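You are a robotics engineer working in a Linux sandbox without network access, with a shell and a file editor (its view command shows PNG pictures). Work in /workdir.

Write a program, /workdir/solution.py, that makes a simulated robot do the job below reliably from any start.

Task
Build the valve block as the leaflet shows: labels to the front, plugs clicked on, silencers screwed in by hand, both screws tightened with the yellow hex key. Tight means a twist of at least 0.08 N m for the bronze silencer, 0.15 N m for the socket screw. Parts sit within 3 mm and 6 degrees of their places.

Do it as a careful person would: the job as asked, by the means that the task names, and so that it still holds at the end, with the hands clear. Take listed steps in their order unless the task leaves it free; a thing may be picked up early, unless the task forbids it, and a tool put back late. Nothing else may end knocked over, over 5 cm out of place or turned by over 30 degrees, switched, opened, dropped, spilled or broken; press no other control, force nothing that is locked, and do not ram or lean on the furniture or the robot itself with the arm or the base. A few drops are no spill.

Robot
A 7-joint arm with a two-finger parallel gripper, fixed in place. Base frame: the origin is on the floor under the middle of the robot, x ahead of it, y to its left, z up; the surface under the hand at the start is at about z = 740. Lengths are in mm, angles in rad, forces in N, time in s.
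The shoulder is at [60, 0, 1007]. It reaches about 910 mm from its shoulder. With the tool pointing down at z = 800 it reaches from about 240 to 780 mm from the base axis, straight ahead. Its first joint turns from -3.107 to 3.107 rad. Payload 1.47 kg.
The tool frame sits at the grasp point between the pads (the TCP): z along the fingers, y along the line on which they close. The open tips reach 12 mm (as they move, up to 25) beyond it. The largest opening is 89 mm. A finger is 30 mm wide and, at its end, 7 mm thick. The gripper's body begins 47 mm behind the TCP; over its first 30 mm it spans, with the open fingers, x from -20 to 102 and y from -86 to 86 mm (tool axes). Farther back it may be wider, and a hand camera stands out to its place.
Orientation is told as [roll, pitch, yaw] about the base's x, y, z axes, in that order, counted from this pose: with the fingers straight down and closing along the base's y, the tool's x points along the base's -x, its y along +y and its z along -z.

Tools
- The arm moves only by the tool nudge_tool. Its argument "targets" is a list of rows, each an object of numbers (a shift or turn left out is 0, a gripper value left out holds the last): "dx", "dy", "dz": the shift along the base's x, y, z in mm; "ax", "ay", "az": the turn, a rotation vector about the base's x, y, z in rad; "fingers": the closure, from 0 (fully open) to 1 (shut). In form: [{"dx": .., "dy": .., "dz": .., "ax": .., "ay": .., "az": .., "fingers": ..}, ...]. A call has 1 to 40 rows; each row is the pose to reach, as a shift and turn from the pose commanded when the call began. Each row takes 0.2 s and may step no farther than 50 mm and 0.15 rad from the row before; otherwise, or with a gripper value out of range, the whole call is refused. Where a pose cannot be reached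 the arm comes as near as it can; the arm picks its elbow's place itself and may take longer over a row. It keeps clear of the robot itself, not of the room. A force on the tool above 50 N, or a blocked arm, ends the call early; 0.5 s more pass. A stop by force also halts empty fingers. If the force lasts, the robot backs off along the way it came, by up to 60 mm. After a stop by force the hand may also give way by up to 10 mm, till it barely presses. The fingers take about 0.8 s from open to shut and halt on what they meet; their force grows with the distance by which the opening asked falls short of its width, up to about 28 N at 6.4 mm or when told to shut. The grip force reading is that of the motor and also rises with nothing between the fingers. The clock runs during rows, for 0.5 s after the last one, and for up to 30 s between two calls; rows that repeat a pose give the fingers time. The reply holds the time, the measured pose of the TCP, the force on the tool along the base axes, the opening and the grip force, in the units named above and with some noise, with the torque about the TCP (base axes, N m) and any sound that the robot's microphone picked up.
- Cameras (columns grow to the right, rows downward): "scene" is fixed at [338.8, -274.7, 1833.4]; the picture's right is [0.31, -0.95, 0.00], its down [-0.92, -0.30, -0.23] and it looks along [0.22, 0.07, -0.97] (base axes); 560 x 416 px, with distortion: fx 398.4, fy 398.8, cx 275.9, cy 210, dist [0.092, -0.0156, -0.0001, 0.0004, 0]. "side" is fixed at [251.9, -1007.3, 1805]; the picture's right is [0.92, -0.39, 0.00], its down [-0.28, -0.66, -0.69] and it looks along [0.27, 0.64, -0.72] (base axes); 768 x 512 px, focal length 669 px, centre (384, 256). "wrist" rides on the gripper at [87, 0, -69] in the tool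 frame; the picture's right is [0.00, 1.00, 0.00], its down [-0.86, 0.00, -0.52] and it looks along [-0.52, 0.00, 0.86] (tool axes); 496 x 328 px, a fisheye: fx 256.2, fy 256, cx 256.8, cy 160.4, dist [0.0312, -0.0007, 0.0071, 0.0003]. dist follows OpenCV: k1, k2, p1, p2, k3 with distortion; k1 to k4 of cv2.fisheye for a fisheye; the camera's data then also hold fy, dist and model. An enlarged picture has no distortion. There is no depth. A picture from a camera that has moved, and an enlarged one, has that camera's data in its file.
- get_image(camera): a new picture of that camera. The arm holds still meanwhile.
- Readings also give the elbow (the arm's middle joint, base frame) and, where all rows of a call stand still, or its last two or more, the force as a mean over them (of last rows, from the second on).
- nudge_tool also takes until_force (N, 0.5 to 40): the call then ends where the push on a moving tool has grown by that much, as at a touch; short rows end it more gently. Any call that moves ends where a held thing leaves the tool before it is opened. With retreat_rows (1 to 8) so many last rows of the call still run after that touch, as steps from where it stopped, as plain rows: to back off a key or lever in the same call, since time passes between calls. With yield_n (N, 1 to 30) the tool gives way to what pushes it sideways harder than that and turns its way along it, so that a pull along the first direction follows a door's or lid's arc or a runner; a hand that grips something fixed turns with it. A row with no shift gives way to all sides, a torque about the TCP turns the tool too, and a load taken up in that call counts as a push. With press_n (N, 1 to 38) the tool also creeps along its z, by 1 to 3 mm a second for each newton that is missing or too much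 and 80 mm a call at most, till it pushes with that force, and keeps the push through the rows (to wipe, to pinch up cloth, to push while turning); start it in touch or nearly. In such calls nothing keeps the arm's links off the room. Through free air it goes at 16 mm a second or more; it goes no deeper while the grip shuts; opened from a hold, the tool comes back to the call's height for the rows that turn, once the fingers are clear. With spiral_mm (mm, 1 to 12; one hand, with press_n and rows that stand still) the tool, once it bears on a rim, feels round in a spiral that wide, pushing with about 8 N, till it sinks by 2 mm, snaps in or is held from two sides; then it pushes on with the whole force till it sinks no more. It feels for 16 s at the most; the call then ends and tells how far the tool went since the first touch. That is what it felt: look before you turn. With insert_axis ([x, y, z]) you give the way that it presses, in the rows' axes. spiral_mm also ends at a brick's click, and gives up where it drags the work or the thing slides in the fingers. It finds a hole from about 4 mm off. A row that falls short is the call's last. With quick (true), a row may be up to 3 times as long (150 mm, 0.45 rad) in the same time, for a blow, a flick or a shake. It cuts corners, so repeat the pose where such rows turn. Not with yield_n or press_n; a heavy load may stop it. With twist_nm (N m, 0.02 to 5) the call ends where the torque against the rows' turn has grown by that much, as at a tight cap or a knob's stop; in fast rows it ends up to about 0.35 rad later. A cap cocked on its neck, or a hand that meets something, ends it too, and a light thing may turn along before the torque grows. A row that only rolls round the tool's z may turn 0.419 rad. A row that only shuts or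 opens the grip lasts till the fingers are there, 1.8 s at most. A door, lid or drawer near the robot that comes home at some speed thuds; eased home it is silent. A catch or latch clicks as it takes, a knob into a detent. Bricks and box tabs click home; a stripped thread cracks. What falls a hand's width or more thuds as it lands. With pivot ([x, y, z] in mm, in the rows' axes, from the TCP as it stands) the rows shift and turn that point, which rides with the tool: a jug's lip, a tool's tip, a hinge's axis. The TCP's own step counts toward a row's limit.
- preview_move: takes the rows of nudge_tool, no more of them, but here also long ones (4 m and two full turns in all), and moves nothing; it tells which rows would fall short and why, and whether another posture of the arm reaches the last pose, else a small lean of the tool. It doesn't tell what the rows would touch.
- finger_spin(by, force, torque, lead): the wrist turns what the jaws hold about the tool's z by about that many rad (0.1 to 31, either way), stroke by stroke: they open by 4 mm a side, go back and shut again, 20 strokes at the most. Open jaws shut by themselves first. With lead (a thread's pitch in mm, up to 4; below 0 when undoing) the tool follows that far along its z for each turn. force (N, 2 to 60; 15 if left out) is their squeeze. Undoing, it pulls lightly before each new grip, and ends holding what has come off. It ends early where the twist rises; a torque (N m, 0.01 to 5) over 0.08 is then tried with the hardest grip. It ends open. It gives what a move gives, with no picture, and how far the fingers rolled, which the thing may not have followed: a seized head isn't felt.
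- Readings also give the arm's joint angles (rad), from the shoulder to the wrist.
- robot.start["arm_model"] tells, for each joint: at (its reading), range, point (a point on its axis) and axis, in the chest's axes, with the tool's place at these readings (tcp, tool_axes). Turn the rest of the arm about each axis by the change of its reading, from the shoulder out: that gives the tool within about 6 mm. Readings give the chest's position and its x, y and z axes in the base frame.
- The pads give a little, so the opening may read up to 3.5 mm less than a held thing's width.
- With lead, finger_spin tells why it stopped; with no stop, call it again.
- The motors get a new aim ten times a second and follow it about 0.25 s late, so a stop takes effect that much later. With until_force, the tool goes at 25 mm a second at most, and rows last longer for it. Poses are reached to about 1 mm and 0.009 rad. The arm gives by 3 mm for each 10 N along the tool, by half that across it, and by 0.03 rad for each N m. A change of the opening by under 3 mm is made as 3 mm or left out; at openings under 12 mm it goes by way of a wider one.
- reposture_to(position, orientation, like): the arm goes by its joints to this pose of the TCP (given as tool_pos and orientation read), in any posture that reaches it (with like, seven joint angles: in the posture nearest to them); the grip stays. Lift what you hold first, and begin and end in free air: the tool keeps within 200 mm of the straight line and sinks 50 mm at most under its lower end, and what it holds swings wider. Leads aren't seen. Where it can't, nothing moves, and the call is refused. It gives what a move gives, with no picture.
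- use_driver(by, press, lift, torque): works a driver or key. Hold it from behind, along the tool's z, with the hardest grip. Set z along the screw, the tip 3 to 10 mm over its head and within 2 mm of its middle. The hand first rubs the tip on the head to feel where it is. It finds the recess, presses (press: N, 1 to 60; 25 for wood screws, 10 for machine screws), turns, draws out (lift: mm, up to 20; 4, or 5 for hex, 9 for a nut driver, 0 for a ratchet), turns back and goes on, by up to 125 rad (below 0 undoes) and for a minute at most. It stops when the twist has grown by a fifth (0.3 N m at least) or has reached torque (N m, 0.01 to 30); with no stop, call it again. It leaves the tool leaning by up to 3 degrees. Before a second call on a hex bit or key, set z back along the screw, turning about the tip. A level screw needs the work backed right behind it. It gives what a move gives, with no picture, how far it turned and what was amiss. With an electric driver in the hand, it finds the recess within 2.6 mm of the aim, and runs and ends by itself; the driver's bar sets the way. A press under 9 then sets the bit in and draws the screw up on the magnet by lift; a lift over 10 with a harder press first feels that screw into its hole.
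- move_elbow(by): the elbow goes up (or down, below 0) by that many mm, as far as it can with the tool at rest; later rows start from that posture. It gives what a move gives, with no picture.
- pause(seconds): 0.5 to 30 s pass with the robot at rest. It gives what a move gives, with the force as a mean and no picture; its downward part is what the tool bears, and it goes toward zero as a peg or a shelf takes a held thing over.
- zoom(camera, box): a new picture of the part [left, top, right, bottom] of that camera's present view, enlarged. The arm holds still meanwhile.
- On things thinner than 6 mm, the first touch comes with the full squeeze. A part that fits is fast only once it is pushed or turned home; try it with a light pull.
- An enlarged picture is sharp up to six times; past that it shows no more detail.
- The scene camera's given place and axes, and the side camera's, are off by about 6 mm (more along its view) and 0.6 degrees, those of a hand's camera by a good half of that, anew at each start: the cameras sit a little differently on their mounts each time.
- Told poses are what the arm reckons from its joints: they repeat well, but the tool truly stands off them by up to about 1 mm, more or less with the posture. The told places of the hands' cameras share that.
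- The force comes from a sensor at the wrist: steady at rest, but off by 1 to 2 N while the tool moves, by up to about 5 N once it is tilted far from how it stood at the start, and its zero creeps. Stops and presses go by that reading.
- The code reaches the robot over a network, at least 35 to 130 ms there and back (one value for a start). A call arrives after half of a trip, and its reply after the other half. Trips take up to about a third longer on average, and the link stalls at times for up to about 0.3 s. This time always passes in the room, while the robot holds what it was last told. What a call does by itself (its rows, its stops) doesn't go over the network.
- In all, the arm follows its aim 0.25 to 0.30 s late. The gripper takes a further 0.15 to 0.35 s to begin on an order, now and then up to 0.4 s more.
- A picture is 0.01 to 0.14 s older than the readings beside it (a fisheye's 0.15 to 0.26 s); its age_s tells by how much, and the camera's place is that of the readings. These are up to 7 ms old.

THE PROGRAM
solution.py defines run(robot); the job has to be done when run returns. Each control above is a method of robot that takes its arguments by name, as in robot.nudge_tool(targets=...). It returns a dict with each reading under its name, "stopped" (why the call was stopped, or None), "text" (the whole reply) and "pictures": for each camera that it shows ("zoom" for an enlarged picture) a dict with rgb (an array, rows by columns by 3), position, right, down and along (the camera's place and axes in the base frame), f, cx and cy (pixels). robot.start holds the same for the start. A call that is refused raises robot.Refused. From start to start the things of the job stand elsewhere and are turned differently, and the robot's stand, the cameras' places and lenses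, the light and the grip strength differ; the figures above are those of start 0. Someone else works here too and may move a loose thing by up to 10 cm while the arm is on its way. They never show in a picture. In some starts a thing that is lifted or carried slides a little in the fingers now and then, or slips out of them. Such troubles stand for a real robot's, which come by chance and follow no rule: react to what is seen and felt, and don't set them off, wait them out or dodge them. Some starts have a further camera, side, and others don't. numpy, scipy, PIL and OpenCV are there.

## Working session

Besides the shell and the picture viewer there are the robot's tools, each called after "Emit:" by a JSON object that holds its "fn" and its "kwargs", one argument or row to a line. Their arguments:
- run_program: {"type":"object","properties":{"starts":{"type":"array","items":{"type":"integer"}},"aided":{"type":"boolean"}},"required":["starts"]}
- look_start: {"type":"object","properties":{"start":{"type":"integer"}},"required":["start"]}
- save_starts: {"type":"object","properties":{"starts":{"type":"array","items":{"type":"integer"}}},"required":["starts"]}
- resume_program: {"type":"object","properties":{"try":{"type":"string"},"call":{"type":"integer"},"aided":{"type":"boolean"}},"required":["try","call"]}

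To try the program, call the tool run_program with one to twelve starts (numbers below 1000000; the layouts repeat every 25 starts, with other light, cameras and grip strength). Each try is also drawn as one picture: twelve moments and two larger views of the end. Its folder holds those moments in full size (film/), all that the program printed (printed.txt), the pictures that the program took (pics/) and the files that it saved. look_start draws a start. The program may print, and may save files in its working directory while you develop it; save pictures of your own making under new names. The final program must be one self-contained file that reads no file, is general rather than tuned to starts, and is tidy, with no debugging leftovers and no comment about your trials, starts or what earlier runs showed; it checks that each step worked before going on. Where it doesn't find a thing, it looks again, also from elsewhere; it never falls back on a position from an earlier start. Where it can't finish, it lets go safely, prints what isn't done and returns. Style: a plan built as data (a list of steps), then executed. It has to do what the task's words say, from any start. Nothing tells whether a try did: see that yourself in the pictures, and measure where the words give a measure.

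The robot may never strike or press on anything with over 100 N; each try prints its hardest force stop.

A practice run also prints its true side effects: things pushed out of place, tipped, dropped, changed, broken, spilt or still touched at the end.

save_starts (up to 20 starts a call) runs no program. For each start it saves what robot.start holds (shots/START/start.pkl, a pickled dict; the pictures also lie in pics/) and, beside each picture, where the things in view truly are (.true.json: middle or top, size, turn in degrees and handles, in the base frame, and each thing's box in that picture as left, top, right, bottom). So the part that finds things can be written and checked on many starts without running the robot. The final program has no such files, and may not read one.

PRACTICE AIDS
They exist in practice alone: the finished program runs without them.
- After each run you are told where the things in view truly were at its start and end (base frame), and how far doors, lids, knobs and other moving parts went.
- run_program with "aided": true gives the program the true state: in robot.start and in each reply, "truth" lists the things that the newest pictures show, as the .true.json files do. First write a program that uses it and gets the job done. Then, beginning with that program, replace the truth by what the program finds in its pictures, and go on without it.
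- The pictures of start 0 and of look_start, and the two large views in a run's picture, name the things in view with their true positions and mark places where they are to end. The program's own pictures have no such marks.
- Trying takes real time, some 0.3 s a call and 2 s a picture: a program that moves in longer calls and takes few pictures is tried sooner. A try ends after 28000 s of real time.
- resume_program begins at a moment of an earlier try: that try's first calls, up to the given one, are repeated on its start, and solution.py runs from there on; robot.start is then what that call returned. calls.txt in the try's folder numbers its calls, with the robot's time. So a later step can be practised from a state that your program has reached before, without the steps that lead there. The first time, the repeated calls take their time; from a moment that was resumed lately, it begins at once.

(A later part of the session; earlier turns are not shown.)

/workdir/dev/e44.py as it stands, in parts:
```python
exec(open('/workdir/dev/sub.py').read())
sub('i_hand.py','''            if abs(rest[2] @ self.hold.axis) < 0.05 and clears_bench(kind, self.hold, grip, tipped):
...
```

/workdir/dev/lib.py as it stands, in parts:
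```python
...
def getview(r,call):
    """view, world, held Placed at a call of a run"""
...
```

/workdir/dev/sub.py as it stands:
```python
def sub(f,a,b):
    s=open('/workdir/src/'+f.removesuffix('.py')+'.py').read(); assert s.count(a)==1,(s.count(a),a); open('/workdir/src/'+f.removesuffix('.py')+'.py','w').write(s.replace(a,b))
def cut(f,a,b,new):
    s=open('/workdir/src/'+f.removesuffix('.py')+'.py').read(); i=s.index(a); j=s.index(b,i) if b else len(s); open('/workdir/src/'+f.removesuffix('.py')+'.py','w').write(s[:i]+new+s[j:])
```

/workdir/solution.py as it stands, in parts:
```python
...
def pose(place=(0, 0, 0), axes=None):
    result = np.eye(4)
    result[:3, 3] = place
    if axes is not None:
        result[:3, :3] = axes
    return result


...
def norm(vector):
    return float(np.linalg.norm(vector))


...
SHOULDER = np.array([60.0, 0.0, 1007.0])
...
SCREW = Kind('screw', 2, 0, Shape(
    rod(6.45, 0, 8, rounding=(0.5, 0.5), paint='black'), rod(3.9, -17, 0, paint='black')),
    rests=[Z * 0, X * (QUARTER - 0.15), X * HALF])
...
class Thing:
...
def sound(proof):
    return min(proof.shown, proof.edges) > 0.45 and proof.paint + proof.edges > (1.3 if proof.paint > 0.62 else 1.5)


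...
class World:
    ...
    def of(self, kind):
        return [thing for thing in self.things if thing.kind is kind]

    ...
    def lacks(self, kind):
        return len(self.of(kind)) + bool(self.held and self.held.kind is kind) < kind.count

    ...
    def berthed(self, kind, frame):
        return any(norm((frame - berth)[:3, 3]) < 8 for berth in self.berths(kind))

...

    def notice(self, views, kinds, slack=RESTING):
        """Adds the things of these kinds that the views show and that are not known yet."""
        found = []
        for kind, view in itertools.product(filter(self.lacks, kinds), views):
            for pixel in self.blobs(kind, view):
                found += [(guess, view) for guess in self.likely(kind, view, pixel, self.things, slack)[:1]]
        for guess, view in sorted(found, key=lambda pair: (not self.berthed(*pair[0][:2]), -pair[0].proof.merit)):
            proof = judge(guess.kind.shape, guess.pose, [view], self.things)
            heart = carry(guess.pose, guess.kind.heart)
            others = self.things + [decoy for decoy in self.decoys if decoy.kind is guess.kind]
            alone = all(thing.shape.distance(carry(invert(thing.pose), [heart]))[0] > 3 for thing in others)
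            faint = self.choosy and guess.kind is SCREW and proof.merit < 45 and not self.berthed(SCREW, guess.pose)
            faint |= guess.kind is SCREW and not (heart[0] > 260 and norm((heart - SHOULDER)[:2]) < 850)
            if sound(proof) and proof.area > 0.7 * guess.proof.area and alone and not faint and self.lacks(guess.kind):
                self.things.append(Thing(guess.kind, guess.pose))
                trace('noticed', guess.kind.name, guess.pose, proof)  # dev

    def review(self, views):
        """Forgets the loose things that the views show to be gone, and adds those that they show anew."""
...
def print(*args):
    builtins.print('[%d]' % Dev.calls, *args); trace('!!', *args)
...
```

```bash
cd /workdir; grep -v " base \| over \| wind " runs/043_start418/log.txt | cut -c1-170 | head -24; cat > /tmp/e6.py <<'E'
exec(open('/workdir/dev/sub.py').read())
cut('f_world',"            faint = self.choosy","                self.things.append(Thing(guess.kind","""            borne = sound(proof) and proof.area > 0.7 * guess.proof.area and not self.phantom(guess)
            if borne and alone and self.lacks(guess.kind):
""")
sub('f_world',"""    def notice(self""","""    def phantom(self, guess):
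        \"\"\"Whether a guess is of a screw that is more likely a gap or a shadow.\"\"\"
        astray = guess.pose[0, 3] < 260 or norm(guess.pose[:2, 3] - SHOULDER[:2]) > 850
        faint = self.choosy and guess.proof.merit < 45 and not self.berthed(SCREW, guess.pose)
        return guess.kind is SCREW and (astray or faint)

    def notice(self""")
E
python3 /tmp/e6.py; python3 dev/build.py prod; grep -n "phantom" -A1 solution.py; grep -n "open(\|pickle\|trace\|truth" solution.py; python3 - <<'E'
exec(open('/workdir/dev/lib.py').read())
for r,c in (('042_start418',530),('041_start323',408)):
    v,W,_=getview(r,c); W.things=[t for t in W.things if t.fixed or t.kind is not SCREW or t.pose[2,3]>760 and W.berthed(SCREW,t.pose)]; W.upset=True
    W.review([v]); print([(np.round(t.pose[:3,3]),t.fixed) for t in W.of(SCREW)])
E
```

```text
 527  942.4 ==== step 18 start the right screw in its post cpu 1
 532  947.0 examined screw <[ 625.8 -263.3  829.6] yaw -0.15 zz 0.93> P(a216 s1.00 p0.93 e0.97 m99) [(42, 7), (43, 7), (66, 7)]
 534  952.2 examined screw <[ 625.7 -263.5  829.5] yaw -0.00 zz 0.92> P(a210 s1.00 p0.87 e0.96 m92) [(0, 0), (1, 0), (140, 16), (144, 16), (155, 16)]
 534  952.2 pick screw <[ 625.7 -263.5  829.5] yaw -0.51 zz 0.92> 13 <[ 0.   4.5 29.3] yaw 1.57 zz -0.98> None
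 537  959.9 before closing P(a218 s1.00 p0.99 e0.94 m96) 0.675
 541  964.4 held 0 [-0.06  0.02  0.04][-0.001 -0.02  -0.   ] P(a253 s1.00 p0.97 e0.67 m64) P(a253 s1.00 p0.97 e0.67 m64)
 544  968.7 rim 3.504 None
 545  968.7 held 0 [-1.27  0.01 -0.08][-0.001  0.077  0.   ] P(a256 s1.00 p0.90 e0.74 m75) P(a256 s1.00 p0.90 e0.74 m75)
 548  973.2 tap [0. 0. 0.] [-0.03 -0.39 16.25] [ 0.  -0.5 -0.5]
 549  975.2 pushed [ 0.92 -0.25 15.86] [-0.3 -0.3 -0.3]
 551  976.1 held 0 [ 1.35 -0.28  0.21][-0.002 -0.049 -0.   ] P(a247 s0.97 p0.92 e0.69 m61) P(a247 s0.97 p0.92 e0.69 m61)
 554  982.0 tap [0.  0.3 0. ] [-0.52 -0.35  5.84] [-0.3 -1.  -0.7]
 554  982.0 home 5.856 False
 559  990.2 measured screw [-1.03 -0.12  0.03] [-0.31  0.42  0.22][-0.003 -0.002 -0.001] P(a201 s1.00 p0.84 e0.92 m82)
 559  990.2 ==== step 19 run the right screw down cpu 12
 562  995.2 measured screw [ 0.12 -0.17 -0.01] [-0.09 -0.19  6.12][ 0.    -0.001  0.001] P(a196 s1.00 p0.75 e0.93 m77)
 603 1100.9 measured screw [-0.06  0.29 -0.  ] [-0.08 -0.26  1.26][ 0.    -0.001  0.002] P(a182 s1.00 p0.71 e0.98 m80)
 603 1100.9 !! done
2227 lines
unused: [] []
long lines: 0
929:    def phantom(self, guess):
930-        """Whether a guess is of a screw that is more likely a gap or a shadow."""
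--
946:            borne = sound(proof) and proof.area > 0.7 * guess.proof.area and not self.phantom(guess)
947-            if borne and alone and self.lacks(guess.kind):
1452:                self.lower_and_open()
1729:        return self.lower_and_open()
1731:    def lower_and_open(self):
[(array([ 628., -102.,  825.]), True), (array([ 626., -263.,  829.]), False)]
[(array([ 494., -456.,  766.]), False), (array([ 509., -412.,  746.]), False)]
```

Emit:
{"fn": "run_program", "kwargs": {
  "starts": [500,501,502,504,506,507,508,510,512,517,519,521]
}}

```text
start 500: the program ran to its end; ended at 1319 s after 725 calls; force stops 0; side effects: none; picture: runs/044_start500/film.png
truly, at the start (base frame, mm): air valve middle [752.0, 191.0, 760.0], turned -117.0 degrees; air valve middle [770.0, 118.0, 760.0], turned -109.0 degrees; air valve middle [658.0, 73.0, 760.0], turned -76.0 degrees; blanking block middle [676.0, 314.0, 757.0], turned 173.0 degrees; clamp bar middle [390.0, -218.0, 747.0], turned 39.0 degrees; indicator plug middle [536.0, 89.0, 749.0], turned 167.0 degrees; indicator plug middle [698.0, 125.0, 753.0], turned -64.0 degrees; indicator plug middle [645.0, 10.0, 753.0], turned -99.0 degrees; bronze silencer middle [554.0, -422.0, 778.0], turned -101.0 degrees; socket screw middle [538.0, -505.0, 761.0], turned -101.0 degrees; bronze silencer middle [546.0, -463.0, 778.0], turned -101.0 degrees; socket screw middle [531.0, -546.0, 761.0], turned -101.0 degrees
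truly, at the end (base frame, mm): air valve middle [640.0, -164.0, 796.0], turned -90.0 degrees; air valve middle [641.0, -196.0, 796.0], turned -90.0 degrees; air valve middle [640.0, -132.0, 796.0], turned -90.0 degrees; blanking block middle [640.0, -228.0, 793.0], turned -90.0 degrees; clamp bar middle [627.0, -180.0, 817.0], turned 90.0 degrees; indicator plug middle [655.0, -196.0, 823.0], turned 90.0 degrees; indicator plug middle [654.0, -164.0, 823.0], turned -90.0 degrees; indicator plug middle [654.0, -132.0, 823.0], turned 90.0 degrees; bronze silencer middle [658.0, -78.0, 789.0], turned -73.0 degrees; socket screw middle [628.0, -102.0, 819.0], turned -8.0 degrees; bronze silencer middle [658.0, -282.0, 789.0], turned -7.0 degrees; socket screw middle [628.0, -258.0, 820.0], turned -127.0 degrees
put a valve on station 2: the valve slipped out of the fingers
put the blanking block on station 4: the blanking block is not where it was
The valve block is built.

start 501: the program ran to its end; ended at 1269 s after 716 calls; force stops 0; side effects: none; picture: runs/044_start501/film.png
truly, at the start (base frame, mm): air valve middle [646.0, 142.0, 760.0], turned 2.0 degrees; air valve middle [666.0, 202.0, 760.0], turned -108.0 degrees; air valve middle [713.0, 131.0, 760.0], turned -57.0 degrees; blanking block middle [655.0, 315.0, 757.0], turned -142.0 degrees; clamp bar middle [402.0, -97.0, 747.0], turned -42.0 degrees; indicator plug middle [722.0, 285.0, 753.0], turned -64.0 degrees; indicator plug middle [585.0, 204.0, 749.0], turned 156.0 degrees; indicator plug middle [539.0, 39.0, 753.0], turned -124.0 degrees; bronze silencer middle [530.0, -317.0, 778.0], turned -107.0 degrees; socket screw middle [506.0, -397.0, 761.0],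 turned -107.0 degrees; bronze silencer middle [518.0, -357.0, 778.0], turned -107.0 degrees; socket screw middle [493.0, -437.0, 761.0], turned -107.0 degrees; t-handle hex key middle [662.0, -310.0, 801.0], turned -90.0 degrees
truly, at the end (base frame, mm): air valve middle [641.0, -64.0, 796.0], turned -90.0 degrees; air valve middle [641.0, -96.0, 796.0], turned -90.0 degrees; air valve middle [640.0, -32.0, 796.0], turned -89.0 degrees; blanking block middle [640.0, -128.0, 793.0], turned -90.0 degrees; clamp bar middle [627.0, -79.0, 817.0], turned -90.0 degrees; indicator plug middle [655.0, -96.0, 823.0], turned -90.0 degrees; indicator plug middle [654.0, -63.0, 823.0], turned -90.0 degrees; indicator plug middle [654.0, -31.0, 823.0], turned 91.0 degrees; bronze silencer middle [658.0, 22.0, 789.0], turned -88.0 degrees; socket screw middle [628.0, -2.0, 819.0], turned -15.0 degrees; bronze silencer middle [658.0, -182.0, 789.0], turned -44.0 degrees; socket screw middle [628.0, -158.0, 820.0], turned -96.0 degrees; t-handle hex key middle [660.0, -309.0, 801.0], turned -89.0 degrees; leaflet middle [876.0, -36.0, 873.0], turned -96.0 degrees
The valve block is built.

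start 502: the program ran to its end; ended at 1584 s after 868 calls; force stops 0; side effects: none; picture: runs/044_start502/film.png
truly, at the start (base frame, mm): air valve middle [683.0, 392.0, 760.0], turned -85.0 degrees; air valve middle [688.0, 276.0, 760.0], turned -123.0 degrees; air valve middle [739.0, 182.0, 760.0], turned -49.0 degrees; blanking block middle [566.0, 467.0, 757.0], turned 120.0 degrees; clamp bar middle [415.0, -136.0, 747.0], turned 30.0 degrees; indicator plug middle [525.0, 206.0, 749.0], turned 28.0 degrees; indicator plug middle [666.0, 221.0, 753.0], turned -99.0 degrees; indicator plug middle [501.0, 127.0, 753.0], turned -98.0 degrees; bronze silencer middle [578.0, -191.0, 778.0], turned -77.0 degrees; socket screw middle [597.0, -273.0, 761.0], turned -77.0 degrees; bronze silencer middle [588.0, -232.0, 778.0], turned -77.0 degrees; socket screw middle [606.0, -314.0, 761.0], turned -77.0 degrees
truly, at the end (base frame, mm): air valve middle [640.0, 5.0, 796.0], turned -90.0 degrees; air valve middle [640.0, 37.0, 796.0], turned -90.0 degrees; air valve middle [639.0, 69.0, 796.0], turned -89.0 degrees; blanking block middle [640.0, -28.0, 793.0], turned -90.0 degrees; clamp bar middle [627.0, 21.0, 817.0], turned 90.0 degrees; indicator plug middle [654.0, 5.0, 823.0], turned 90.0 degrees; indicator plug middle [654.0, 37.0, 823.0], turned -90.0 degrees; indicator plug middle [653.0, 69.0, 823.0], turned -90.0 degrees; bronze silencer middle [658.0, 122.0, 789.0], turned -70.0 degrees; socket screw middle [628.0, 98.0, 819.0], turned -6.0 degrees; bronze silencer middle [658.0, -82.0, 789.0], turned -14.0 degrees; socket screw middle [628.0, -58.0, 820.0], turned -4.0 degrees; t-handle hex key middle [696.0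, -216.0, 801.0], turned -110.0 degrees; key holder middle [695.0, -216.0, 766.0], turned -111.0 degrees; parts holder middle [592.0, -253.0, 753.0], turned -77.0 degrees; leaflet middle [898.0, -67.0, 873.0], turned -86.0 degrees
lay the clamp bar on its posts: the clamp bar is not on its seat
lay the clamp bar on its posts: no clamp bar is to be seen
lay the clamp bar on its posts: the clamp bar is not where it was
lay the clamp bar on its posts: no clamp bar is to be seen
The valve block is built.

start 504: the program ran to its end; ended at 1114 s after 632 calls; force stops 0; side effects: none; picture: runs/044_start504/film.png
truly, at the start (base frame, mm): air valve middle [770.0, 155.0, 760.0], turned -122.0 degrees; air valve middle [742.0, 206.0, 760.0], turned -85.0 degrees; air valve middle [664.0, 128.0, 760.0], turned -83.0 degrees; blanking block middle [522.0, 238.0, 757.0], turned -63.0 degrees; clamp bar middle [452.0, -20.0, 747.0], turned -69.0 degrees; indicator plug middle [540.0, 179.0, 749.0], turned 170.0 degrees; indicator plug middle [613.0, 213.0, 753.0], turned -114.0 degrees; indicator plug middle [699.0, 168.0, 753.0], turned -88.0 degrees; bronze silencer middle [534.0, -212.0, 778.0], turned -55.0 degrees; socket screw middle [582.0, -281.0, 761.0], turned -55.0 degrees; bronze silencer middle [558.0, -247.0, 778.0], turned -55.0 degrees; socket screw middle [606.0, -315.0, 761.0], turned -55.0 degrees; parts holder middle [570.0, -264.0, 753.0], turned -55.0 degrees; t-handle hex key middle [711.0, -273.0, 801.0], turned -69.0 degrees
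truly, at the end (base frame, mm): air valve middle [640.0, -64.0, 796.0], turned -90.0 degrees; air valve middle [640.0, -96.0, 796.0], turned -90.0 degrees; air valve middle [640.0, -32.0, 796.0], turned -90.0 degrees; blanking block middle [640.0, -128.0, 793.0], turned -90.0 degrees; clamp bar middle [627.0, -80.0, 817.0], turned -90.0 degrees; indicator plug middle [654.0, -64.0, 823.0], turned 90.0 degrees; indicator plug middle [654.0, -96.0, 823.0], turned -90.0 degrees; indicator plug middle [654.0, -32.0, 823.0], turned -90.0 degrees; bronze silencer middle [658.0, 22.0, 789.0], turned -50.0 degrees; socket screw middle [628.0, -2.0, 819.0], turned 30.0 degrees; bronze silencer middle [658.0, -182.0, 789.0], turned -15.0 degrees; socket screw middle [628.0, -158.0, 820.0], turned -72.0 degrees; t-handle hex key middle [712.0, -273.0, 801.0], turned -69.0 degrees; parts holder middle [570.0, -264.0, 753.0], turned -55.0 degrees; key holder middle [711.0, -273.0, 766.0], turned -69.0 degrees
The valve block is built.

start 506: the program ran to its end; ended at 1366 s after 732 calls; force stops 0; side effects: none; picture: runs/044_start506/film.png
truly, at the start (base frame, mm): air valve middle [658.0, 229.0, 760.0], turned -126.0 degrees; air valve middle [658.0, 172.0, 760.0], turned -97.0 degrees; air valve middle [732.0, 95.0, 760.0], turned -88.0 degrees; blanking block middle [609.0, 337.0, 757.0], turned 27.0 degrees; clamp bar middle [439.0, -105.0, 747.0], turned -47.0 degrees; indicator plug middle [505.0, 100.0, 749.0], turned 108.0 degrees; indicator plug middle [571.0, 131.0, 749.0], turned -17.0 degrees; indicator plug middle [470.0, 5.0, 753.0], turned -103.0 degrees; bronze silencer middle [511.0, -330.0, 778.0], turned -118.0 degrees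; socket screw middle [472.0, -404.0, 761.0], turned -118.0 degrees; bronze silencer middle [491.0, -367.0, 778.0], turned -118.0 degrees; socket screw middle [452.0, -441.0, 761.0], turned -118.0 degrees
truly, at the end (base frame, mm): air valve middle [641.0, -114.0, 796.0], turned -90.0 degrees; air valve middle [640.0, -82.0, 796.0], turned -90.0 degrees; air valve middle [641.0, -146.0, 796.0], turned -90.0 degrees; blanking block middle [640.0, -178.0, 793.0], turned -90.0 degrees; clamp bar middle [627.0, -130.0, 817.0], turned -90.0 degrees; indicator plug middle [655.0, -146.0, 823.0], turned -90.0 degrees; indicator plug middle [655.0, -114.0, 823.0], turned 90.0 degrees; indicator plug middle [654.0, -82.0, 823.0], turned 90.0 degrees; bronze silencer middle [658.0, -28.0, 789.0], turned -97.0 degrees; socket screw middle [628.0, -52.0, 819.0], turned -39.0 degrees; bronze silencer middle [658.0, -232.0, 789.0], turned -51.0 degrees; socket screw middle [628.0, -208.0, 820.0], turned -79.0 degrees; t-handle hex key middle [614.0, -346.0, 801.0], turned -126.0 degrees
put a valve on station 1: the valve is not where it was
put a valve on station 3: the fingers did not find the valve as it was seen
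The valve block is built.

start 507: the program ran to its end; ended at 1759 s after 1038 calls; force stops 0; side effects: none; picture: runs/044_start507/film.png
truly, at the start (base frame, mm): air valve middle [657.0, 337.0, 760.0], turned -96.0 degrees; air valve middle [700.0, 290.0, 760.0], turned -89.0 degrees; air valve middle [670.0, 212.0, 760.0], turned 32.0 degrees; blanking block middle [645.0, 456.0, 757.0], turned 89.0 degrees; clamp bar middle [463.0, 30.0, 747.0], turned 44.0 degrees; indicator plug middle [728.0, 358.0, 753.0], turned -61.0 degrees; indicator plug middle [468.0, 165.0, 753.0], turned -83.0 degrees; indicator plug middle [548.0, 163.0, 753.0], turned -99.0 degrees; bronze silencer middle [484.0, -172.0, 778.0], turned -75.0 degrees; socket screw middle [505.0, -254.0, 761.0], turned -75.0 degrees; bronze silencer middle [495.0, -213.0, 778.0], turned -75.0 degrees; socket screw middle [516.0, -294.0, 761.0], turned -75.0 degrees; t-handle hex key middle [629.0, -183.0, 801.0], turned -104.0 degrees; parts holder middle [500.0, -233.0, 753.0], turned -75.0 degrees; key holder middle [629.0, -183.0, 766.0], turned -104.0 degrees
truly, at the end (base frame, mm): 
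put a plug on valve 3: there is no clear way for the hand
put a plug on valve 3: there is no clear way for the hand
put a plug on valve 3: there is no clear way for the hand
put a plug on valve 3: no plug is to be seen
tighten the left screw with the key: the hex key has slid in the fingers
tighten the left screw with the key: the key hangs too low in the fingers to be turned
tighten the right screw with the key: the hex key slipped out of the fingers
tighten the right screw with the key: no sure way to pick the hex key was found
tighten the right screw with the key: the hex key slipped out of the fingers
tighten the right screw with the key: the fingers did not find the hex key as it was seen
tighten the right screw with the key: the fingers did not find the hex key as it was seen
tighten the right screw with the key: the fingers did not find the hex key as it was seen
tighten the right screw with the key: no hex key is to be seen
tighten the right screw with the key: the fingers did not find the hex key as it was seen
tighten the right screw with the key: the fingers did not find the hex key as it was seen
tighten the right screw with the key: the fingers did not find the hex key as it was seen
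tighten the right screw with the key: no hex key is to be seen
tighten the right screw with the key: the fingers did not find the hex key as it was seen
tighten the right screw with the key: the fingers did not find the hex key as it was seen
tighten the right screw with the key: the fingers did not find the hex key as it was seen
tighten the right screw with the key: no hex key is to be seen
tighten the right screw with the key: the fingers did not find the hex key as it was seen
Not done: tighten the right screw with the key; put the key back; check the finished block

start 508: the program ran to its end; ended at 1283 s after 704 calls; force stops 0; side effects: none; picture: runs/044_start508/film.png
truly, at the start (base frame, mm): air valve middle [716.0, 288.0, 760.0], turned 124.0 degrees; air valve middle [791.0, 197.0, 760.0], turned -74.0 degrees; air valve middle [781.0, 122.0, 760.0], turned -99.0 degrees; blanking block middle [637.0, 380.0, 757.0], turned 146.0 degrees; clamp bar middle [432.0, -32.0, 747.0], turned 40.0 degrees; indicator plug middle [531.0, 207.0, 753.0], turned -106.0 degrees; indicator plug middle [509.0, 98.0, 753.0], turned -76.0 degrees; indicator plug middle [585.0, 136.0, 753.0], turned -94.0 degrees; bronze silencer middle [603.0, -321.0, 778.0], turned -106.0 degrees; socket screw middle [579.0, -401.0, 761.0], turned -106.0 degrees; bronze silencer middle [591.0, -361.0, 778.0], turned -106.0 degrees; socket screw middle [567.0, -442.0, 761.0], turned -106.0 degrees
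truly, at the end (base frame, mm): air valve middle [640.0, -32.0, 796.0], turned -90.0 degrees; air valve middle [640.0, -96.0, 796.0], turned -90.0 degrees; air valve middle [640.0, -64.0, 796.0], turned -90.0 degrees; blanking block middle [640.0, -128.0, 793.0], turned -90.0 degrees; clamp bar middle [627.0, -81.0, 817.0], turned 90.0 degrees; indicator plug middle [654.0, -32.0, 823.0], turned -90.0 degrees; indicator plug middle [654.0, -96.0, 823.0], turned 90.0 degrees; indicator plug middle [654.0, -64.0, 823.0], turned -90.0 degrees; bronze silencer middle [658.0, 22.0, 789.0], turned -86.0 degrees; socket screw middle [628.0, -2.0, 819.0], turned -53.0 degrees; bronze silencer middle [658.0, -182.0, 789.0], turned -51.0 degrees; socket screw middle [628.0, -158.0, 820.0], turned -53.0 degrees; t-handle hex key middle [711.0, -306.0, 801.0], turned -96.0 degrees
tighten the right screw with the key: the key hangs too low in the fingers to be turned
The valve block is built.

start 510: the program ran to its end; ended at 1236 s after 682 calls; force stops 0; side effects: none; picture: runs/044_start510/film.png
truly, at the start (base frame, mm): air valve middle [799.0, 184.0, 760.0], turned -112.0 degrees; air valve middle [786.0, 33.0, 760.0], turned -127.0 degrees; air valve middle [687.0, 127.0, 760.0], turned 121.0 degrees; blanking block middle [688.0, 258.0, 757.0], turned -97.0 degrees; clamp bar middle [430.0, -113.0, 747.0], turned 132.0 degrees; indicator plug middle [686.0, 213.0, 753.0], turned -67.0 degrees; indicator plug middle [654.0, 68.0, 749.0], turned -147.0 degrees; indicator plug middle [726.0, 48.0, 753.0], turned -67.0 degrees; bronze silencer middle [499.0, -326.0, 778.0], turned -74.0 degrees; socket screw middle [522.0, -407.0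, 761.0], turned -74.0 degrees; bronze silencer middle [510.0, -366.0, 778.0], turned -74.0 degrees; socket screw middle [534.0, -447.0, 761.0], turned -74.0 degrees; t-handle hex key middle [625.0, -403.0, 801.0], turned -126.0 degrees; parts holder middle [516.0, -386.0, 753.0], turned -74.0 degrees
truly, at the end (base frame, mm): air valve middle [641.0, -146.0, 796.0], turned -90.0 degrees; air valve middle [640.0, -114.0, 796.0], turned -90.0 degrees; air valve middle [640.0, -82.0, 796.0], turned -90.0 degrees; blanking block middle [640.0, -178.0, 793.0], turned -90.0 degrees; clamp bar middle [627.0, -130.0, 817.0], turned 90.0 degrees; indicator plug middle [655.0, -146.0, 823.0], turned -90.0 degrees; indicator plug middle [654.0, -114.0, 823.0], turned 90.0 degrees; indicator plug middle [654.0, -82.0, 823.0], turned 90.0 degrees; bronze silencer middle [658.0, -28.0, 789.0], turned -56.0 degrees; socket screw middle [628.0, -52.0, 819.0], turned 4.0 degrees; bronze silencer middle [658.0, -232.0, 789.0], turned 14.0 degrees; socket screw middle [628.0, -208.0, 820.0], turned -95.0 degrees
The valve block is built.

start 512: the program ran to its end; ended at 1269 s after 714 calls; force stops 0; side effects: none; picture: runs/044_start512/film.png
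truly, at the start (base frame, mm): air valve middle [698.0, 339.0, 760.0], turned -23.0 degrees; air valve middle [746.0, 254.0, 760.0], turned -84.0 degrees; air valve middle [742.0, 193.0, 760.0], turned -61.0 degrees; blanking block middle [590.0, 419.0, 757.0], turned 105.0 degrees; clamp bar middle [429.0, -239.0, 747.0], turned -100.0 degrees; indicator plug middle [551.0, 216.0, 753.0], turned -54.0 degrees; indicator plug middle [627.0, 245.0, 749.0], turned -74.0 degrees; indicator plug middle [545.0, 77.0, 753.0], turned -124.0 degrees; bronze silencer middle [602.0, -291.0, 778.0], turned -107.0 degrees; socket screw middle [578.0, -371.0, 761.0], turned -107.0 degrees; bronze silencer middle [590.0, -331.0, 778.0], turned -107.0 degrees; socket screw middle [566.0, -411.0, 761.0], turned -107.0 degrees; t-handle hex key middle [731.0, -215.0, 801.0], turned -58.0 degrees; parts holder middle [584.0, -351.0, 753.0], turned -107.0 degrees; key holder middle [731.0, -215.0, 766.0], turned -58.0 degrees
truly, at the end (base frame, mm): air valve middle [640.0, -13.0, 796.0], turned -89.0 degrees; air valve middle [641.0, -46.0, 796.0], turned -90.0 degrees; air valve middle [640.0, 19.0, 796.0], turned -90.0 degrees; blanking block middle [640.0, -78.0, 793.0], turned -90.0 degrees; clamp bar middle [627.0, -30.0, 817.0], turned -90.0 degrees; indicator plug middle [654.0, 19.0, 823.0], turned -90.0 degrees; indicator plug middle [654.0, -13.0, 823.0], turned -90.0 degrees; indicator plug middle [654.0, -46.0, 823.0], turned 90.0 degrees; bronze silencer middle [658.0, 72.0, 789.0], turned -98.0 degrees; socket screw middle [628.0, 48.0, 819.0], turned -13.0 degrees; bronze silencer middle [658.0, -132.0, 789.0], turned -34.0 degrees; socket screw middle [628.0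, -108.0, 820.0], turned -100.0 degrees; t-handle hex key middle [731.0, -215.0, 801.0], turned -59.0 degrees; key holder middle [731.0, -215.0, 766.0], turned -58.0 degrees; leaflet middle [903.0, -20.0, 873.0], turned -91.0 degrees
put a plug on valve 1: the fingers did not find the plug as it was seen
put a plug on valve 3: the plug is not where it was
The valve block is built.

start 517: the program ran to its end; ended at 1196 s after 664 calls; force stops 0; side effects: none; picture: runs/044_start517/film.png
truly, at the start (base frame, mm): air valve middle [794.0, 182.0, 760.0], turned 81.0 degrees; air valve middle [705.0, 134.0, 760.0], turned -103.0 degrees; air valve middle [744.0, 30.0, 760.0], turned -86.0 degrees; blanking block middle [625.0, 271.0, 757.0], turned 139.0 degrees; clamp bar middle [394.0, -61.0, 747.0], turned 26.0 degrees; indicator plug middle [498.0, 123.0, 753.0], turned -59.0 degrees; indicator plug middle [638.0, 51.0, 753.0], turned -117.0 degrees; indicator plug middle [638.0, 122.0, 749.0], turned 27.0 degrees; bronze silencer middle [544.0, -351.0, 778.0], turned -100.0 degrees; socket screw middle [529.0, -434.0, 761.0], turned -100.0 degrees; bronze silencer middle [536.0, -392.0, 778.0], turned -100.0 degrees; socket screw middle [522.0, -475.0, 761.0], turned -100.0 degrees
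truly, at the end (base frame, mm): air valve middle [640.0, -145.0, 796.0], turned -90.0 degrees; air valve middle [640.0, -113.0, 796.0], turned -90.0 degrees; air valve middle [640.0, -82.0, 796.0], turned -90.0 degrees; blanking block middle [640.0, -178.0, 793.0], turned -90.0 degrees; clamp bar middle [627.0, -130.0, 817.0], turned 90.0 degrees; indicator plug middle [654.0, -82.0, 823.0], turned -90.0 degrees; indicator plug middle [654.0, -113.0, 823.0], turned 90.0 degrees; indicator plug middle [654.0, -145.0, 823.0], turned 90.0 degrees; bronze silencer middle [658.0, -28.0, 789.0], turned -98.0 degrees; socket screw middle [628.0, -52.0, 819.0], turned -10.0 degrees; bronze silencer middle [658.0, -232.0, 789.0], turned -28.0 degrees; socket screw middle [628.0, -208.0, 820.0], turned -102.0 degrees; t-handle hex key middle [722.0, -311.0, 801.0], turned -65.0 degrees
The valve block is built.

start 519: the program ran to its end; ended at 1354 s after 701 calls; force stops 0; side effects: none; picture: runs/044_start519/film.png
truly, at the start (base frame, mm): air valve middle [830.0, 224.0, 760.0], turned 69.0 degrees; air valve middle [686.0, 220.0, 760.0], turned -122.0 degrees; air valve middle [739.0, 134.0, 760.0], turned 159.0 degrees; blanking block middle [637.0, 356.0, 757.0], turned -123.0 degrees; clamp bar middle [483.0, -157.0, 747.0], turned -99.0 degrees; indicator plug middle [546.0, 220.0, 753.0], turned -66.0 degrees; indicator plug middle [539.0, 68.0, 749.0], turned -9.0 degrees; indicator plug middle [567.0, 155.0, 753.0], turned -130.0 degrees; bronze silencer middle [567.0, -346.0, 778.0], turned -106.0 degrees; socket screw middle [543.0, -426.0, 761.0], turned -106.0 degrees; bronze silencer middle [555.0, -386.0, 778.0],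 turned -106.0 degrees; socket screw middle [531.0, -467.0, 761.0], turned -106.0 degrees
truly, at the end (base frame, mm): air valve middle [641.0, -95.0, 796.0], turned -90.0 degrees; air valve middle [640.0, -63.0, 796.0], turned -90.0 degrees; air valve middle [640.0, -32.0, 796.0], turned -90.0 degrees; blanking block middle [640.0, -128.0, 793.0], turned -90.0 degrees; clamp bar middle [627.0, -80.0, 817.0], turned -90.0 degrees; indicator plug middle [655.0, -95.0, 823.0], turned -90.0 degrees; indicator plug middle [654.0, -63.0, 823.0], turned 90.0 degrees; indicator plug middle [654.0, -32.0, 823.0], turned -90.0 degrees; bronze silencer middle [658.0, 22.0, 789.0], turned -71.0 degrees; socket screw middle [628.0, -2.0, 819.0], turned 63.0 degrees; bronze silencer middle [658.0, -182.0, 789.0], turned -73.0 degrees; socket screw middle [628.0, -158.0, 820.0], turned -111.0 degrees; leaflet middle [873.0, -135.0, 873.0], turned -91.0 degrees
put the blanking block on station 4: the blanking block is not where it was
The valve block is built.

start 521: the program ran to its end; ended at 1277 s after 747 calls; force stops 0; side effects: none; picture: runs/044_start521/film.png
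truly, at the start (base frame, mm): air valve middle [815.0, 257.0, 760.0], turned -118.0 degrees; air valve middle [678.0, 294.0, 760.0], turned -102.0 degrees; air valve middle [700.0, 233.0, 760.0], turned 115.0 degrees; blanking block middle [604.0, 362.0, 757.0], turned -12.0 degrees; clamp bar middle [421.0, -206.0, 747.0], turned -96.0 degrees; indicator plug middle [528.0, 196.0, 753.0], turned -72.0 degrees; indicator plug middle [599.0, 249.0, 753.0], turned -100.0 degrees; indicator plug middle [484.0, 108.0, 753.0], turned -94.0 degrees; bronze silencer middle [586.0, -222.0, 778.0], turned -80.0 degrees; socket screw middle [601.0, -304.0, 761.0], turned -80.0 degrees; bronze silencer middle [593.0, -263.0, 778.0], turned -80.0 degrees; socket screw middle [608.0, -346.0, 761.0], turned -80.0 degrees; parts holder middle [597.0, -284.0, 753.0], turned -80.0 degrees; t-handle hex key middle [697.0, -336.0, 801.0], turned -67.0 degrees; key holder middle [697.0, -336.0, 766.0], turned -67.0 degrees
truly, at the end (base frame, mm): air valve middle [641.0, -46.0, 796.0], turned -90.0 degrees; air valve middle [640.0, -13.0, 796.0], turned -90.0 degrees; air valve middle [640.0, 18.0, 796.0], turned -90.0 degrees; blanking block middle [640.0, -78.0, 793.0], turned -90.0 degrees; clamp bar middle [627.0, -30.0, 817.0], turned -90.0 degrees; indicator plug middle [654.0, -13.0, 823.0], turned -90.0 degrees; indicator plug middle [654.0, -46.0, 823.0], turned 90.0 degrees; indicator plug middle [654.0, 18.0, 823.0], turned -90.0 degrees; bronze silencer middle [658.0, 72.0, 789.0], turned -76.0 degrees; socket screw middle [628.0, 48.0, 819.0], turned -43.0 degrees; bronze silencer middle [658.0, -132.0, 789.0], turned -15.0 degrees; socket screw middle [628.0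, -108.0, 820.0], turned -68.0 degrees; leaflet middle [881.0, -50.0, 873.0], turned -95.0 degrees; parts holder middle [597.0, -284.0, 753.0], turned -80.0 degrees; t-handle hex key middle [696.0, -337.0, 801.0], turned -68.0 degrees
The valve block is built.
```

```bash
cd /workdir; cp solution.py dev/bak/solution_044.py; cp -r src dev/bak/src044; ls runs/044_start507 runs/044_start507/film; ls runs/044_start507/pics | tail -5; ls runs/044_start507/pics | wc -l; grep -n zoom runs/044_start507/calls.txt | awk -F'[: ]' '{printf "%s@%d ",$2,$3}' | tail -c 1500
```

```text
runs/044_start507:
calls.txt
film
film.png
pics
printed.txt
solution.py

runs/044_start507/film:
00_0s.png
01_66s.png
02_129s.png
03_200s.png
04_289s.png
05_410s.png
06_630s.png
07_863s.png
08_1065s.png
09_1246s.png
10_1534s.png
11_1759s.png
994_zoom.png
996_zoom.json
996_zoom.png
999_zoom.json
999_zoom.png
456
299@572 304@579 312@596 315@601 318@606 321@611 323@614 326@618 329@621 332@625 335@630 337@632 340@635 343@639 346@645 349@648 352@651 355@659 358@663 361@667 364@673 367@679 370@684 374@695 381@706 384@711 388@720 394@726 400@734 405@740 415@757 418@761 422@772 428@779 432@783 439@792 441@795 444@801 448@812 452@816 460@831 463@836 465@837 503@939 507@946 510@951 514@957 517@961 524@975 527@980 529@982 567@1081 570@1087 573@1091 578@1102 585@1110 595@1130 611@1155 624@1171 630@1178 634@1184 641@1196 648@1204 656@1220 659@1225 664@1235 670@1242 689@1263 692@1268 699@1276 705@1282 721@1312 733@1334 736@1338 739@1343 741@1346 744@1352 747@1358 750@1364 753@1370 756@1377 759@1384 762@1389 765@1394 777@1412 779@1415 782@1418 786@1422 789@1426 793@1429 796@1433 800@1436 803@1441 806@1445 809@1451 811@1453 814@1457 817@1460 820@1464 823@1469 825@1471 828@1476 831@1479 834@1485 837@1488 840@1492 843@1499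 846@1502 849@1506 852@1511 854@1513 857@1517 860@1520 862@1523 865@1527 869@1530 872@1534 876@1537 879@1541 884@1547 887@1552 890@1557 893@1563 895@1565 898@1570 901@1572 904@1577 907@1582 909@1584 912@1589 915@1592 918@1598 921@1601 924@1605 927@1612 930@1616 933@1620 936@1625 938@1628 941@1631 944@1634 947@1639 950@1644 954@1647 957@1651 961@1654 964@1658 968@1661 971@1666 974@1670 977@1676 979@1678 982@1681 985@1684 988@1688 991@1694 993@1696 996@1699 999@1702 1002@1708 1005@1711 1008@1716 1011@1722 1014@1725 1017@1729 1020@1734 1022@1737 1025@1741 1028@1745 1031@1750 1034@1754 
```

View /workdir/runs/044_start507/film.png

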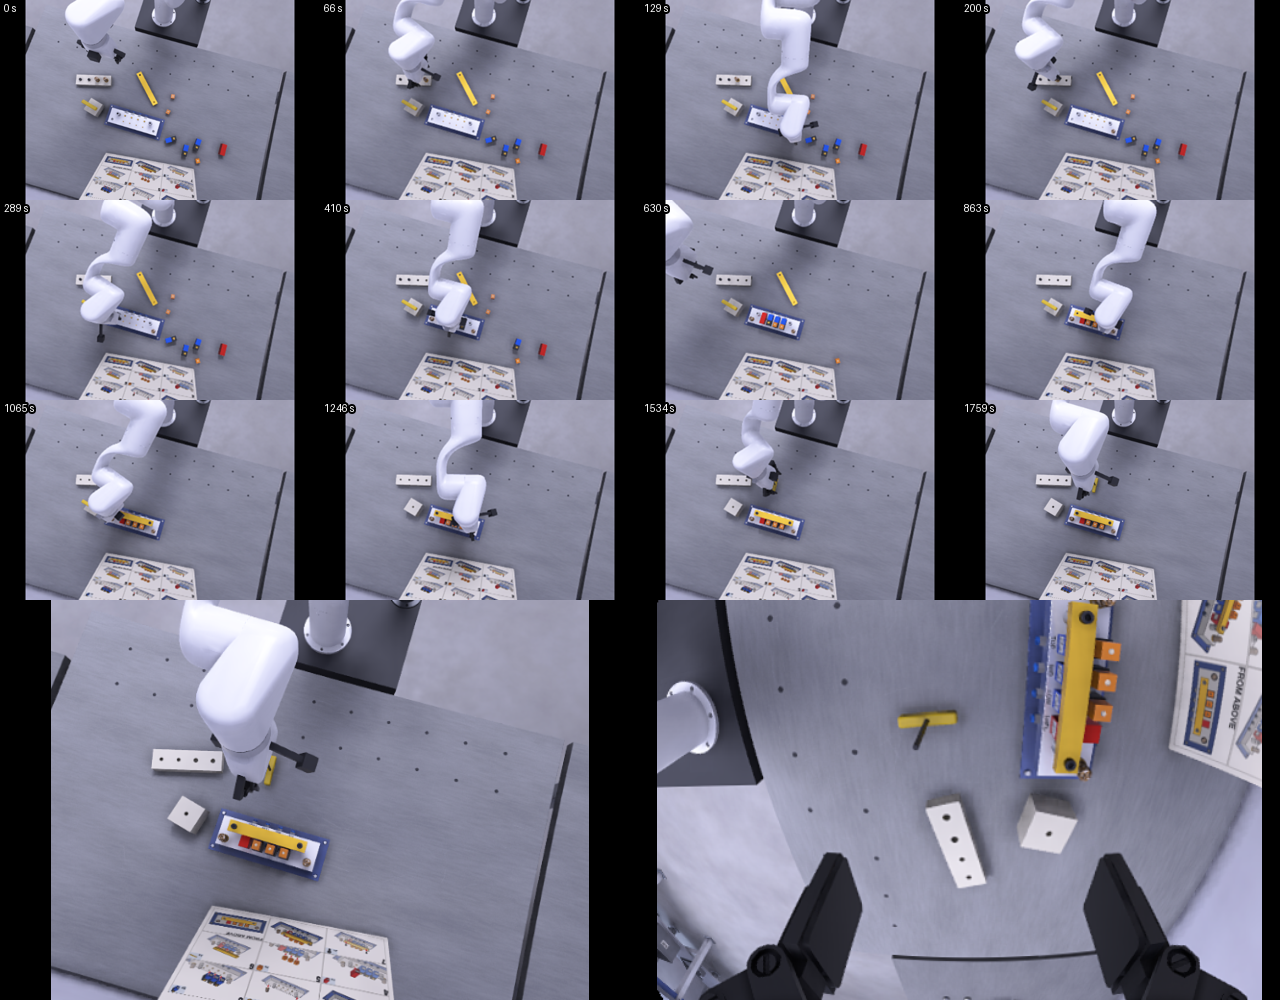

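```bash
cd /workdir; cat > dev/m.py <<'E'
import sys,cv2,glob,numpy as np
r=sys.argv[1]; ims=[]
for c in sys.argv[2:]:
    f=glob.glob(f'/workdir/runs/{r}/pics/{int(c):03d}_zoom.png')
    im=cv2.resize(cv2.imread(f[0]),(300,300),interpolation=cv2.INTER_AREA); cv2.putText(im,c,(3,14),0,0.5,(0,255,255),1); ims.append(im)
ims+=[ims[0]*0]*(-len(ims)%6)
cv2.imwrite('/workdir/view/'+r[-3:]+'.png',np.vstack([np.hstack(ims[i:i+6]) for i in range(0,len(ims),6)]))
E
python3 dev/m.py 044_start507 699 705 721 733 736 739 741 744 747 750 753 756 759 762 765 777 779 782 786 789 793 796 800 803; grep zoom runs/044_start502/calls.txt | awk '$1>330 && $1<600 {printf "%s@%d ",$1,$2}'; sed -n '/^Hold = /,/^def /p' src/h_plan.py | head -60; sed -n '/^def route/,$p' src/h_plan.py; sed -n 1,32p src/h_plan.py; cat runs/044_start507/pics/1034_zoom.json
```

```text
333@648 341@660 344@665 348@674 354@681 359@687 368@702 371@707 375@718 381@725 388@735 391@738 394@742 397@745 400@750 403@756 406@762 408@764 411@767 414@769 417@773 420@779 422@781 425@784 428@788 431@794 434@797 437@801 440@807 443@812 446@816 449@821 451@823 454@857 457@863 460@897 463@901 466@906 469@910 472@916 474@918 477@921 480@923 483@927 486@933 488@935 491@938 494@941 497@947 500@950 503@954 506@960 509@963 512@967 515@972 517@975 520@979 523@982 526@985 529@991 531@993 534@1001 536@1003 539@1009 543@1013 548@1020 556@1031 558@1035 561@1040 565@1051 569@1055 577@1072 580@1077 582@1078 Hold = namedtuple('Hold', 'axis width heart reach least')
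HOLDS = {
    VALVE: (Hold(Y, 52, (0, 0, 19), 9, -2), Hold(X, 22, (0, 0, 19), 9, -2), Hold(Z, 34, (0, -14, 17), 9, -2)),
    BLANK: (Hold(Y, 52, (0, 0, 19), 9, -2), Hold(X, 22, (0, 0, 19), 9, -2), Hold(Z, 34, (0, 0, 17), 9, -2)),
    PLUG: (Hold(Y, 20, (0, 0, 14), 8, -4), Hold(X, 18, (0, 0, 14), 8, -4)),
    BAR: (Hold(Y, 26, (44, 0, 8), 5, 1), Hold(Y, 26, (0, 0, 8), 5, -1), Hold(Z, 14, (44, 0, 7), 8, -1)),
    SILENCER: (Hold(X, 19, (0, 0, 23), 7, 1), Hold(X, 20, (0, 0, 8), 7, 1), Hold(Z, 39, (0, 0, 12.5), 6, 1)),
    SCREW: (Hold(X, 13, (0, 0, 4), 3, -1), Hold(turn(X * 0.15) @ Z, 25, (0, 0, -4.5), 3, -1)),
    KEY: (Hold(X, 76, (0, 0, 97), 9, 3), Hold(Y, 16, (0, 0, 97), 9, 3), Hold(X, 7, (0, 0, 60), 4, 1)),
}
STYLES = [(aside, shallow) for aside in (0, -12, 12) for shallow in (False, True)]       # of a grip where room is short
SEATED = (Z, 2.1)       # the plane that the fingers stay above when a thing is on its seat or in a holder
# `pose` is the thing's, `grip` the tool's in the thing's frame, and `goal` where to set it down for a new grip.
Pick = namedtuple('Pick', 'pose hold grip opening goal')


class Trouble(Exception):
    """A move did not go as planned; the step may be tried again."""


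def tilt_of(frame):
def route(room, start, goal, joints, parts):
    """The lowest clear way between two poses: straight up, then by the joints, and straight down.

    Gives the poses along its middle part, or None.
    """
    def raised(tool, height):
        if height < lowest(tool, parts) + 3:
            return tool
        up, inward = shifted(tool, Z * (height - lowest(tool, parts))), -level(heading(tool[:3, 3] - SHOULDER))
        drawn = (shifted(up, inward * by) for by in range(0, 240, 12))
        return next((each for each in drawn if joints_for(each, roll_limit=4) is not None), None)

    def usual(tool):
        posture = joints_for(tool, math.inf, 4)
        return joints if posture is None else posture

    margins = [min(room.for_parts(end, parts) - 1, 8) for end in (start, goal)]
    for height in BENCH + np.arange(55, 400, 22):
        first, last = raised(start, height), raised(goal, height)
        if first is None or last is None or joints_for(last) is None:
            continue
        before = joints + wrap(usual(first) - usual(start))     # the elbow may have strayed from its usual place
        swing = joints_for(last) - before
        shares = np.linspace(0, 1, 2 + int(norm(swing * [30, 30, 15, 25, 12, 15, 8])))
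        way = [first, *(tool_at(before + share * swing) for share in shares[1:-1]), last]
        legs = (between(start, first, 15), between(goal, last, 15), way)
        if all(room.clears(leg, parts, margin) for leg, margin in zip(legs, (*margins, 12))):
            return way
    return None


def viewpoints(point, distance, side, joints):
    """Poses from which the hand's camera sees a point from a distance, and from one side if given; the best first."""
    found = []
    for step, nod, lean in itertools.product(range(16), (0, 0.3, -0.3), (0, 0.35, 0.7)):
        axes = turn(outward(point) * lean) @ turn(Z * step * math.pi / 8) @ HAND_DOWN @ turn(Y * nod)
        tool = pose(point - axes @ (CAMERA + distance * SIGHT), axes)
        posture = joints_for(tool, STRETCH - 5)
        if posture is not None:
            wanted = -Z if side is None else -0.8 * Z - 0.6 * level(side)
            found.append((norm(axes @ SIGHT - wanted) * (1 if side is None else 3) + 0.6 * tilt_of(tool)
                          + 0.05 * np.abs(posture - joints).sum(), tool))
    return [tool for _, tool in sorted(found, key=lambda pair: pair[0])]
# ---------------------------------------------------------------- room to move, and grips

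# The hand behind its fingers, with some room to spare: palm, body, wrist, camera and the camera's bracket.
HAND = Shape(block(52, 116, -80, -42), block(88, 124, -175, -72), rod(52, -290, -170),
             block(56, 56, -80, -42, (82, 0)), block(110, 60, -150, -72, (74, 0)))
CAMERA = np.array([87.0, 0.0, -69.0])
SIGHT = np.array([-0.36, 0.0, 0.933])       # a line of sight from the camera that passes the fingers
HOVER = 55.0            # how far over a grip the hand stops to look
STEEPEST = 1.25         # the most that the hand is tilted at the bench
KEY_STRETCH = STRETCH - 22      # leaves enough reach to put the key back after it has slid in the fingers

# A way to hold a kind: the axis that the fingers close along, the width there, the point to centre the pads on,
# and how far the finger tips should and must reach past that point. The first is the one that it is mounted with.
Hold = namedtuple('Hold', 'axis width heart reach least')
HOLDS = {
    VALVE: (Hold(Y, 52, (0, 0, 19), 9, -2), Hold(X, 22, (0, 0, 19), 9, -2), Hold(Z, 34, (0, -14, 17), 9, -2)),
    BLANK: (Hold(Y, 52, (0, 0, 19), 9, -2), Hold(X, 22, (0, 0, 19), 9, -2), Hold(Z, 34, (0, 0, 17), 9, -2)),
    PLUG: (Hold(Y, 20, (0, 0, 14), 8, -4), Hold(X, 18, (0, 0, 14), 8, -4)),
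    BAR: (Hold(Y, 26, (44, 0, 8), 5, 1), Hold(Y, 26, (0, 0, 8), 5, -1), Hold(Z, 14, (44, 0, 7), 8, -1)),
    SILENCER: (Hold(X, 19, (0, 0, 23), 7, 1), Hold(X, 20, (0, 0, 8), 7, 1), Hold(Z, 39, (0, 0, 12.5), 6, 1)),
    SCREW: (Hold(X, 13, (0, 0, 4), 3, -1), Hold(turn(X * 0.15) @ Z, 25, (0, 0, -4.5), 3, -1)),
    KEY: (Hold(X, 76, (0, 0, 97), 9, 3), Hold(Y, 16, (0, 0, 97), 9, 3), Hold(X, 7, (0, 0, 60), 4, 1)),
}
STYLES = [(aside, shallow) for aside in (0, -12, 12) for shallow in (False, True)]       # of a grip where room is short
SEATED = (Z, 2.1)       # the plane that the fingers stay above when a thing is on its seat or in a holder
# `pose` is the thing's, `grip` the tool's in the thing's frame, and `goal` where to set it down for a new grip.
Pick = namedtuple('Pick', 'pose hold grip opening goal')


class Trouble(Exception):
    """A move did not go as planned; the step may be tried again."""
Traceback (most recent call last):
  File "/workdir/dev/m.py", line 5, in <module>
    im=cv2.resize(cv2.imread(f[0]),(300,300),interpolation=cv2.INTER_AREA); cv2.putText(im,c,(3,14),0,0.5,(0,255,255),1); ims.append(im)
                             ~^^^
IndexError: list index out of range
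cat: runs/044_start507/pics/1034_zoom.json: No such file or directory
```

View /workdir/view/507.png

```text
The path /workdir/view/507.png does not exist. Please provide a valid path.
```

```bash
cd /workdir; cat > dev/m.py <<'E'
import sys,cv2,glob,numpy as np
r=sys.argv[1]; ims=[]
calls=[int(l.split()[0]) for l in open(f'/workdir/runs/{r}/calls.txt') if 'zoom' in l]
fs=sorted(glob.glob(f'/workdir/runs/{r}/pics/*_zoom.png'),key=lambda f:int(f.split('/')[-1].split('_')[0]))
print(len(calls),len(fs),calls[-3:],fs[-3:])
for c in sys.argv[2:]:
    f=fs[calls.index(int(c))-len(calls)]
    im=cv2.resize(cv2.imread(f),(300,300),interpolation=cv2.INTER_AREA); cv2.putText(im,c+' '+f.split('/')[-1][:4],(3,14),0,0.5,(0,255,255),1); ims.append(im)
ims+=[ims[0]*0]*(-len(ims)%6)
cv2.imwrite('/workdir/view/'+r[-3:]+'.png',np.vstack([np.hstack(ims[i:i+6]) for i in range(0,len(ims),6)]))
E
python3 dev/m.py 044_start507 699 705 721 733 736 739 741 744 747 750 753 756 759 762 765 777 779 782 786 789 793 796 800 803; python3 dev/m.py 044_start502 371 375 381 388 391 394 397 400 451 454 457 460 463 466 469 529 531 534 536 539 543 548 556 558
```

```text
225 225 [1028, 1031, 1034] ['/workdir/runs/044_start507/pics/1087_zoom.png', '/workdir/runs/044_start507/pics/1090_zoom.png', '/workdir/runs/044_start507/pics/1093_zoom.png']
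177 177 [865, 866, 867] ['/workdir/runs/044_start502/pics/922_zoom.png', '/workdir/runs/044_start502/pics/923_zoom.png', '/workdir/runs/044_start502/pics/924_zoom.png']
```

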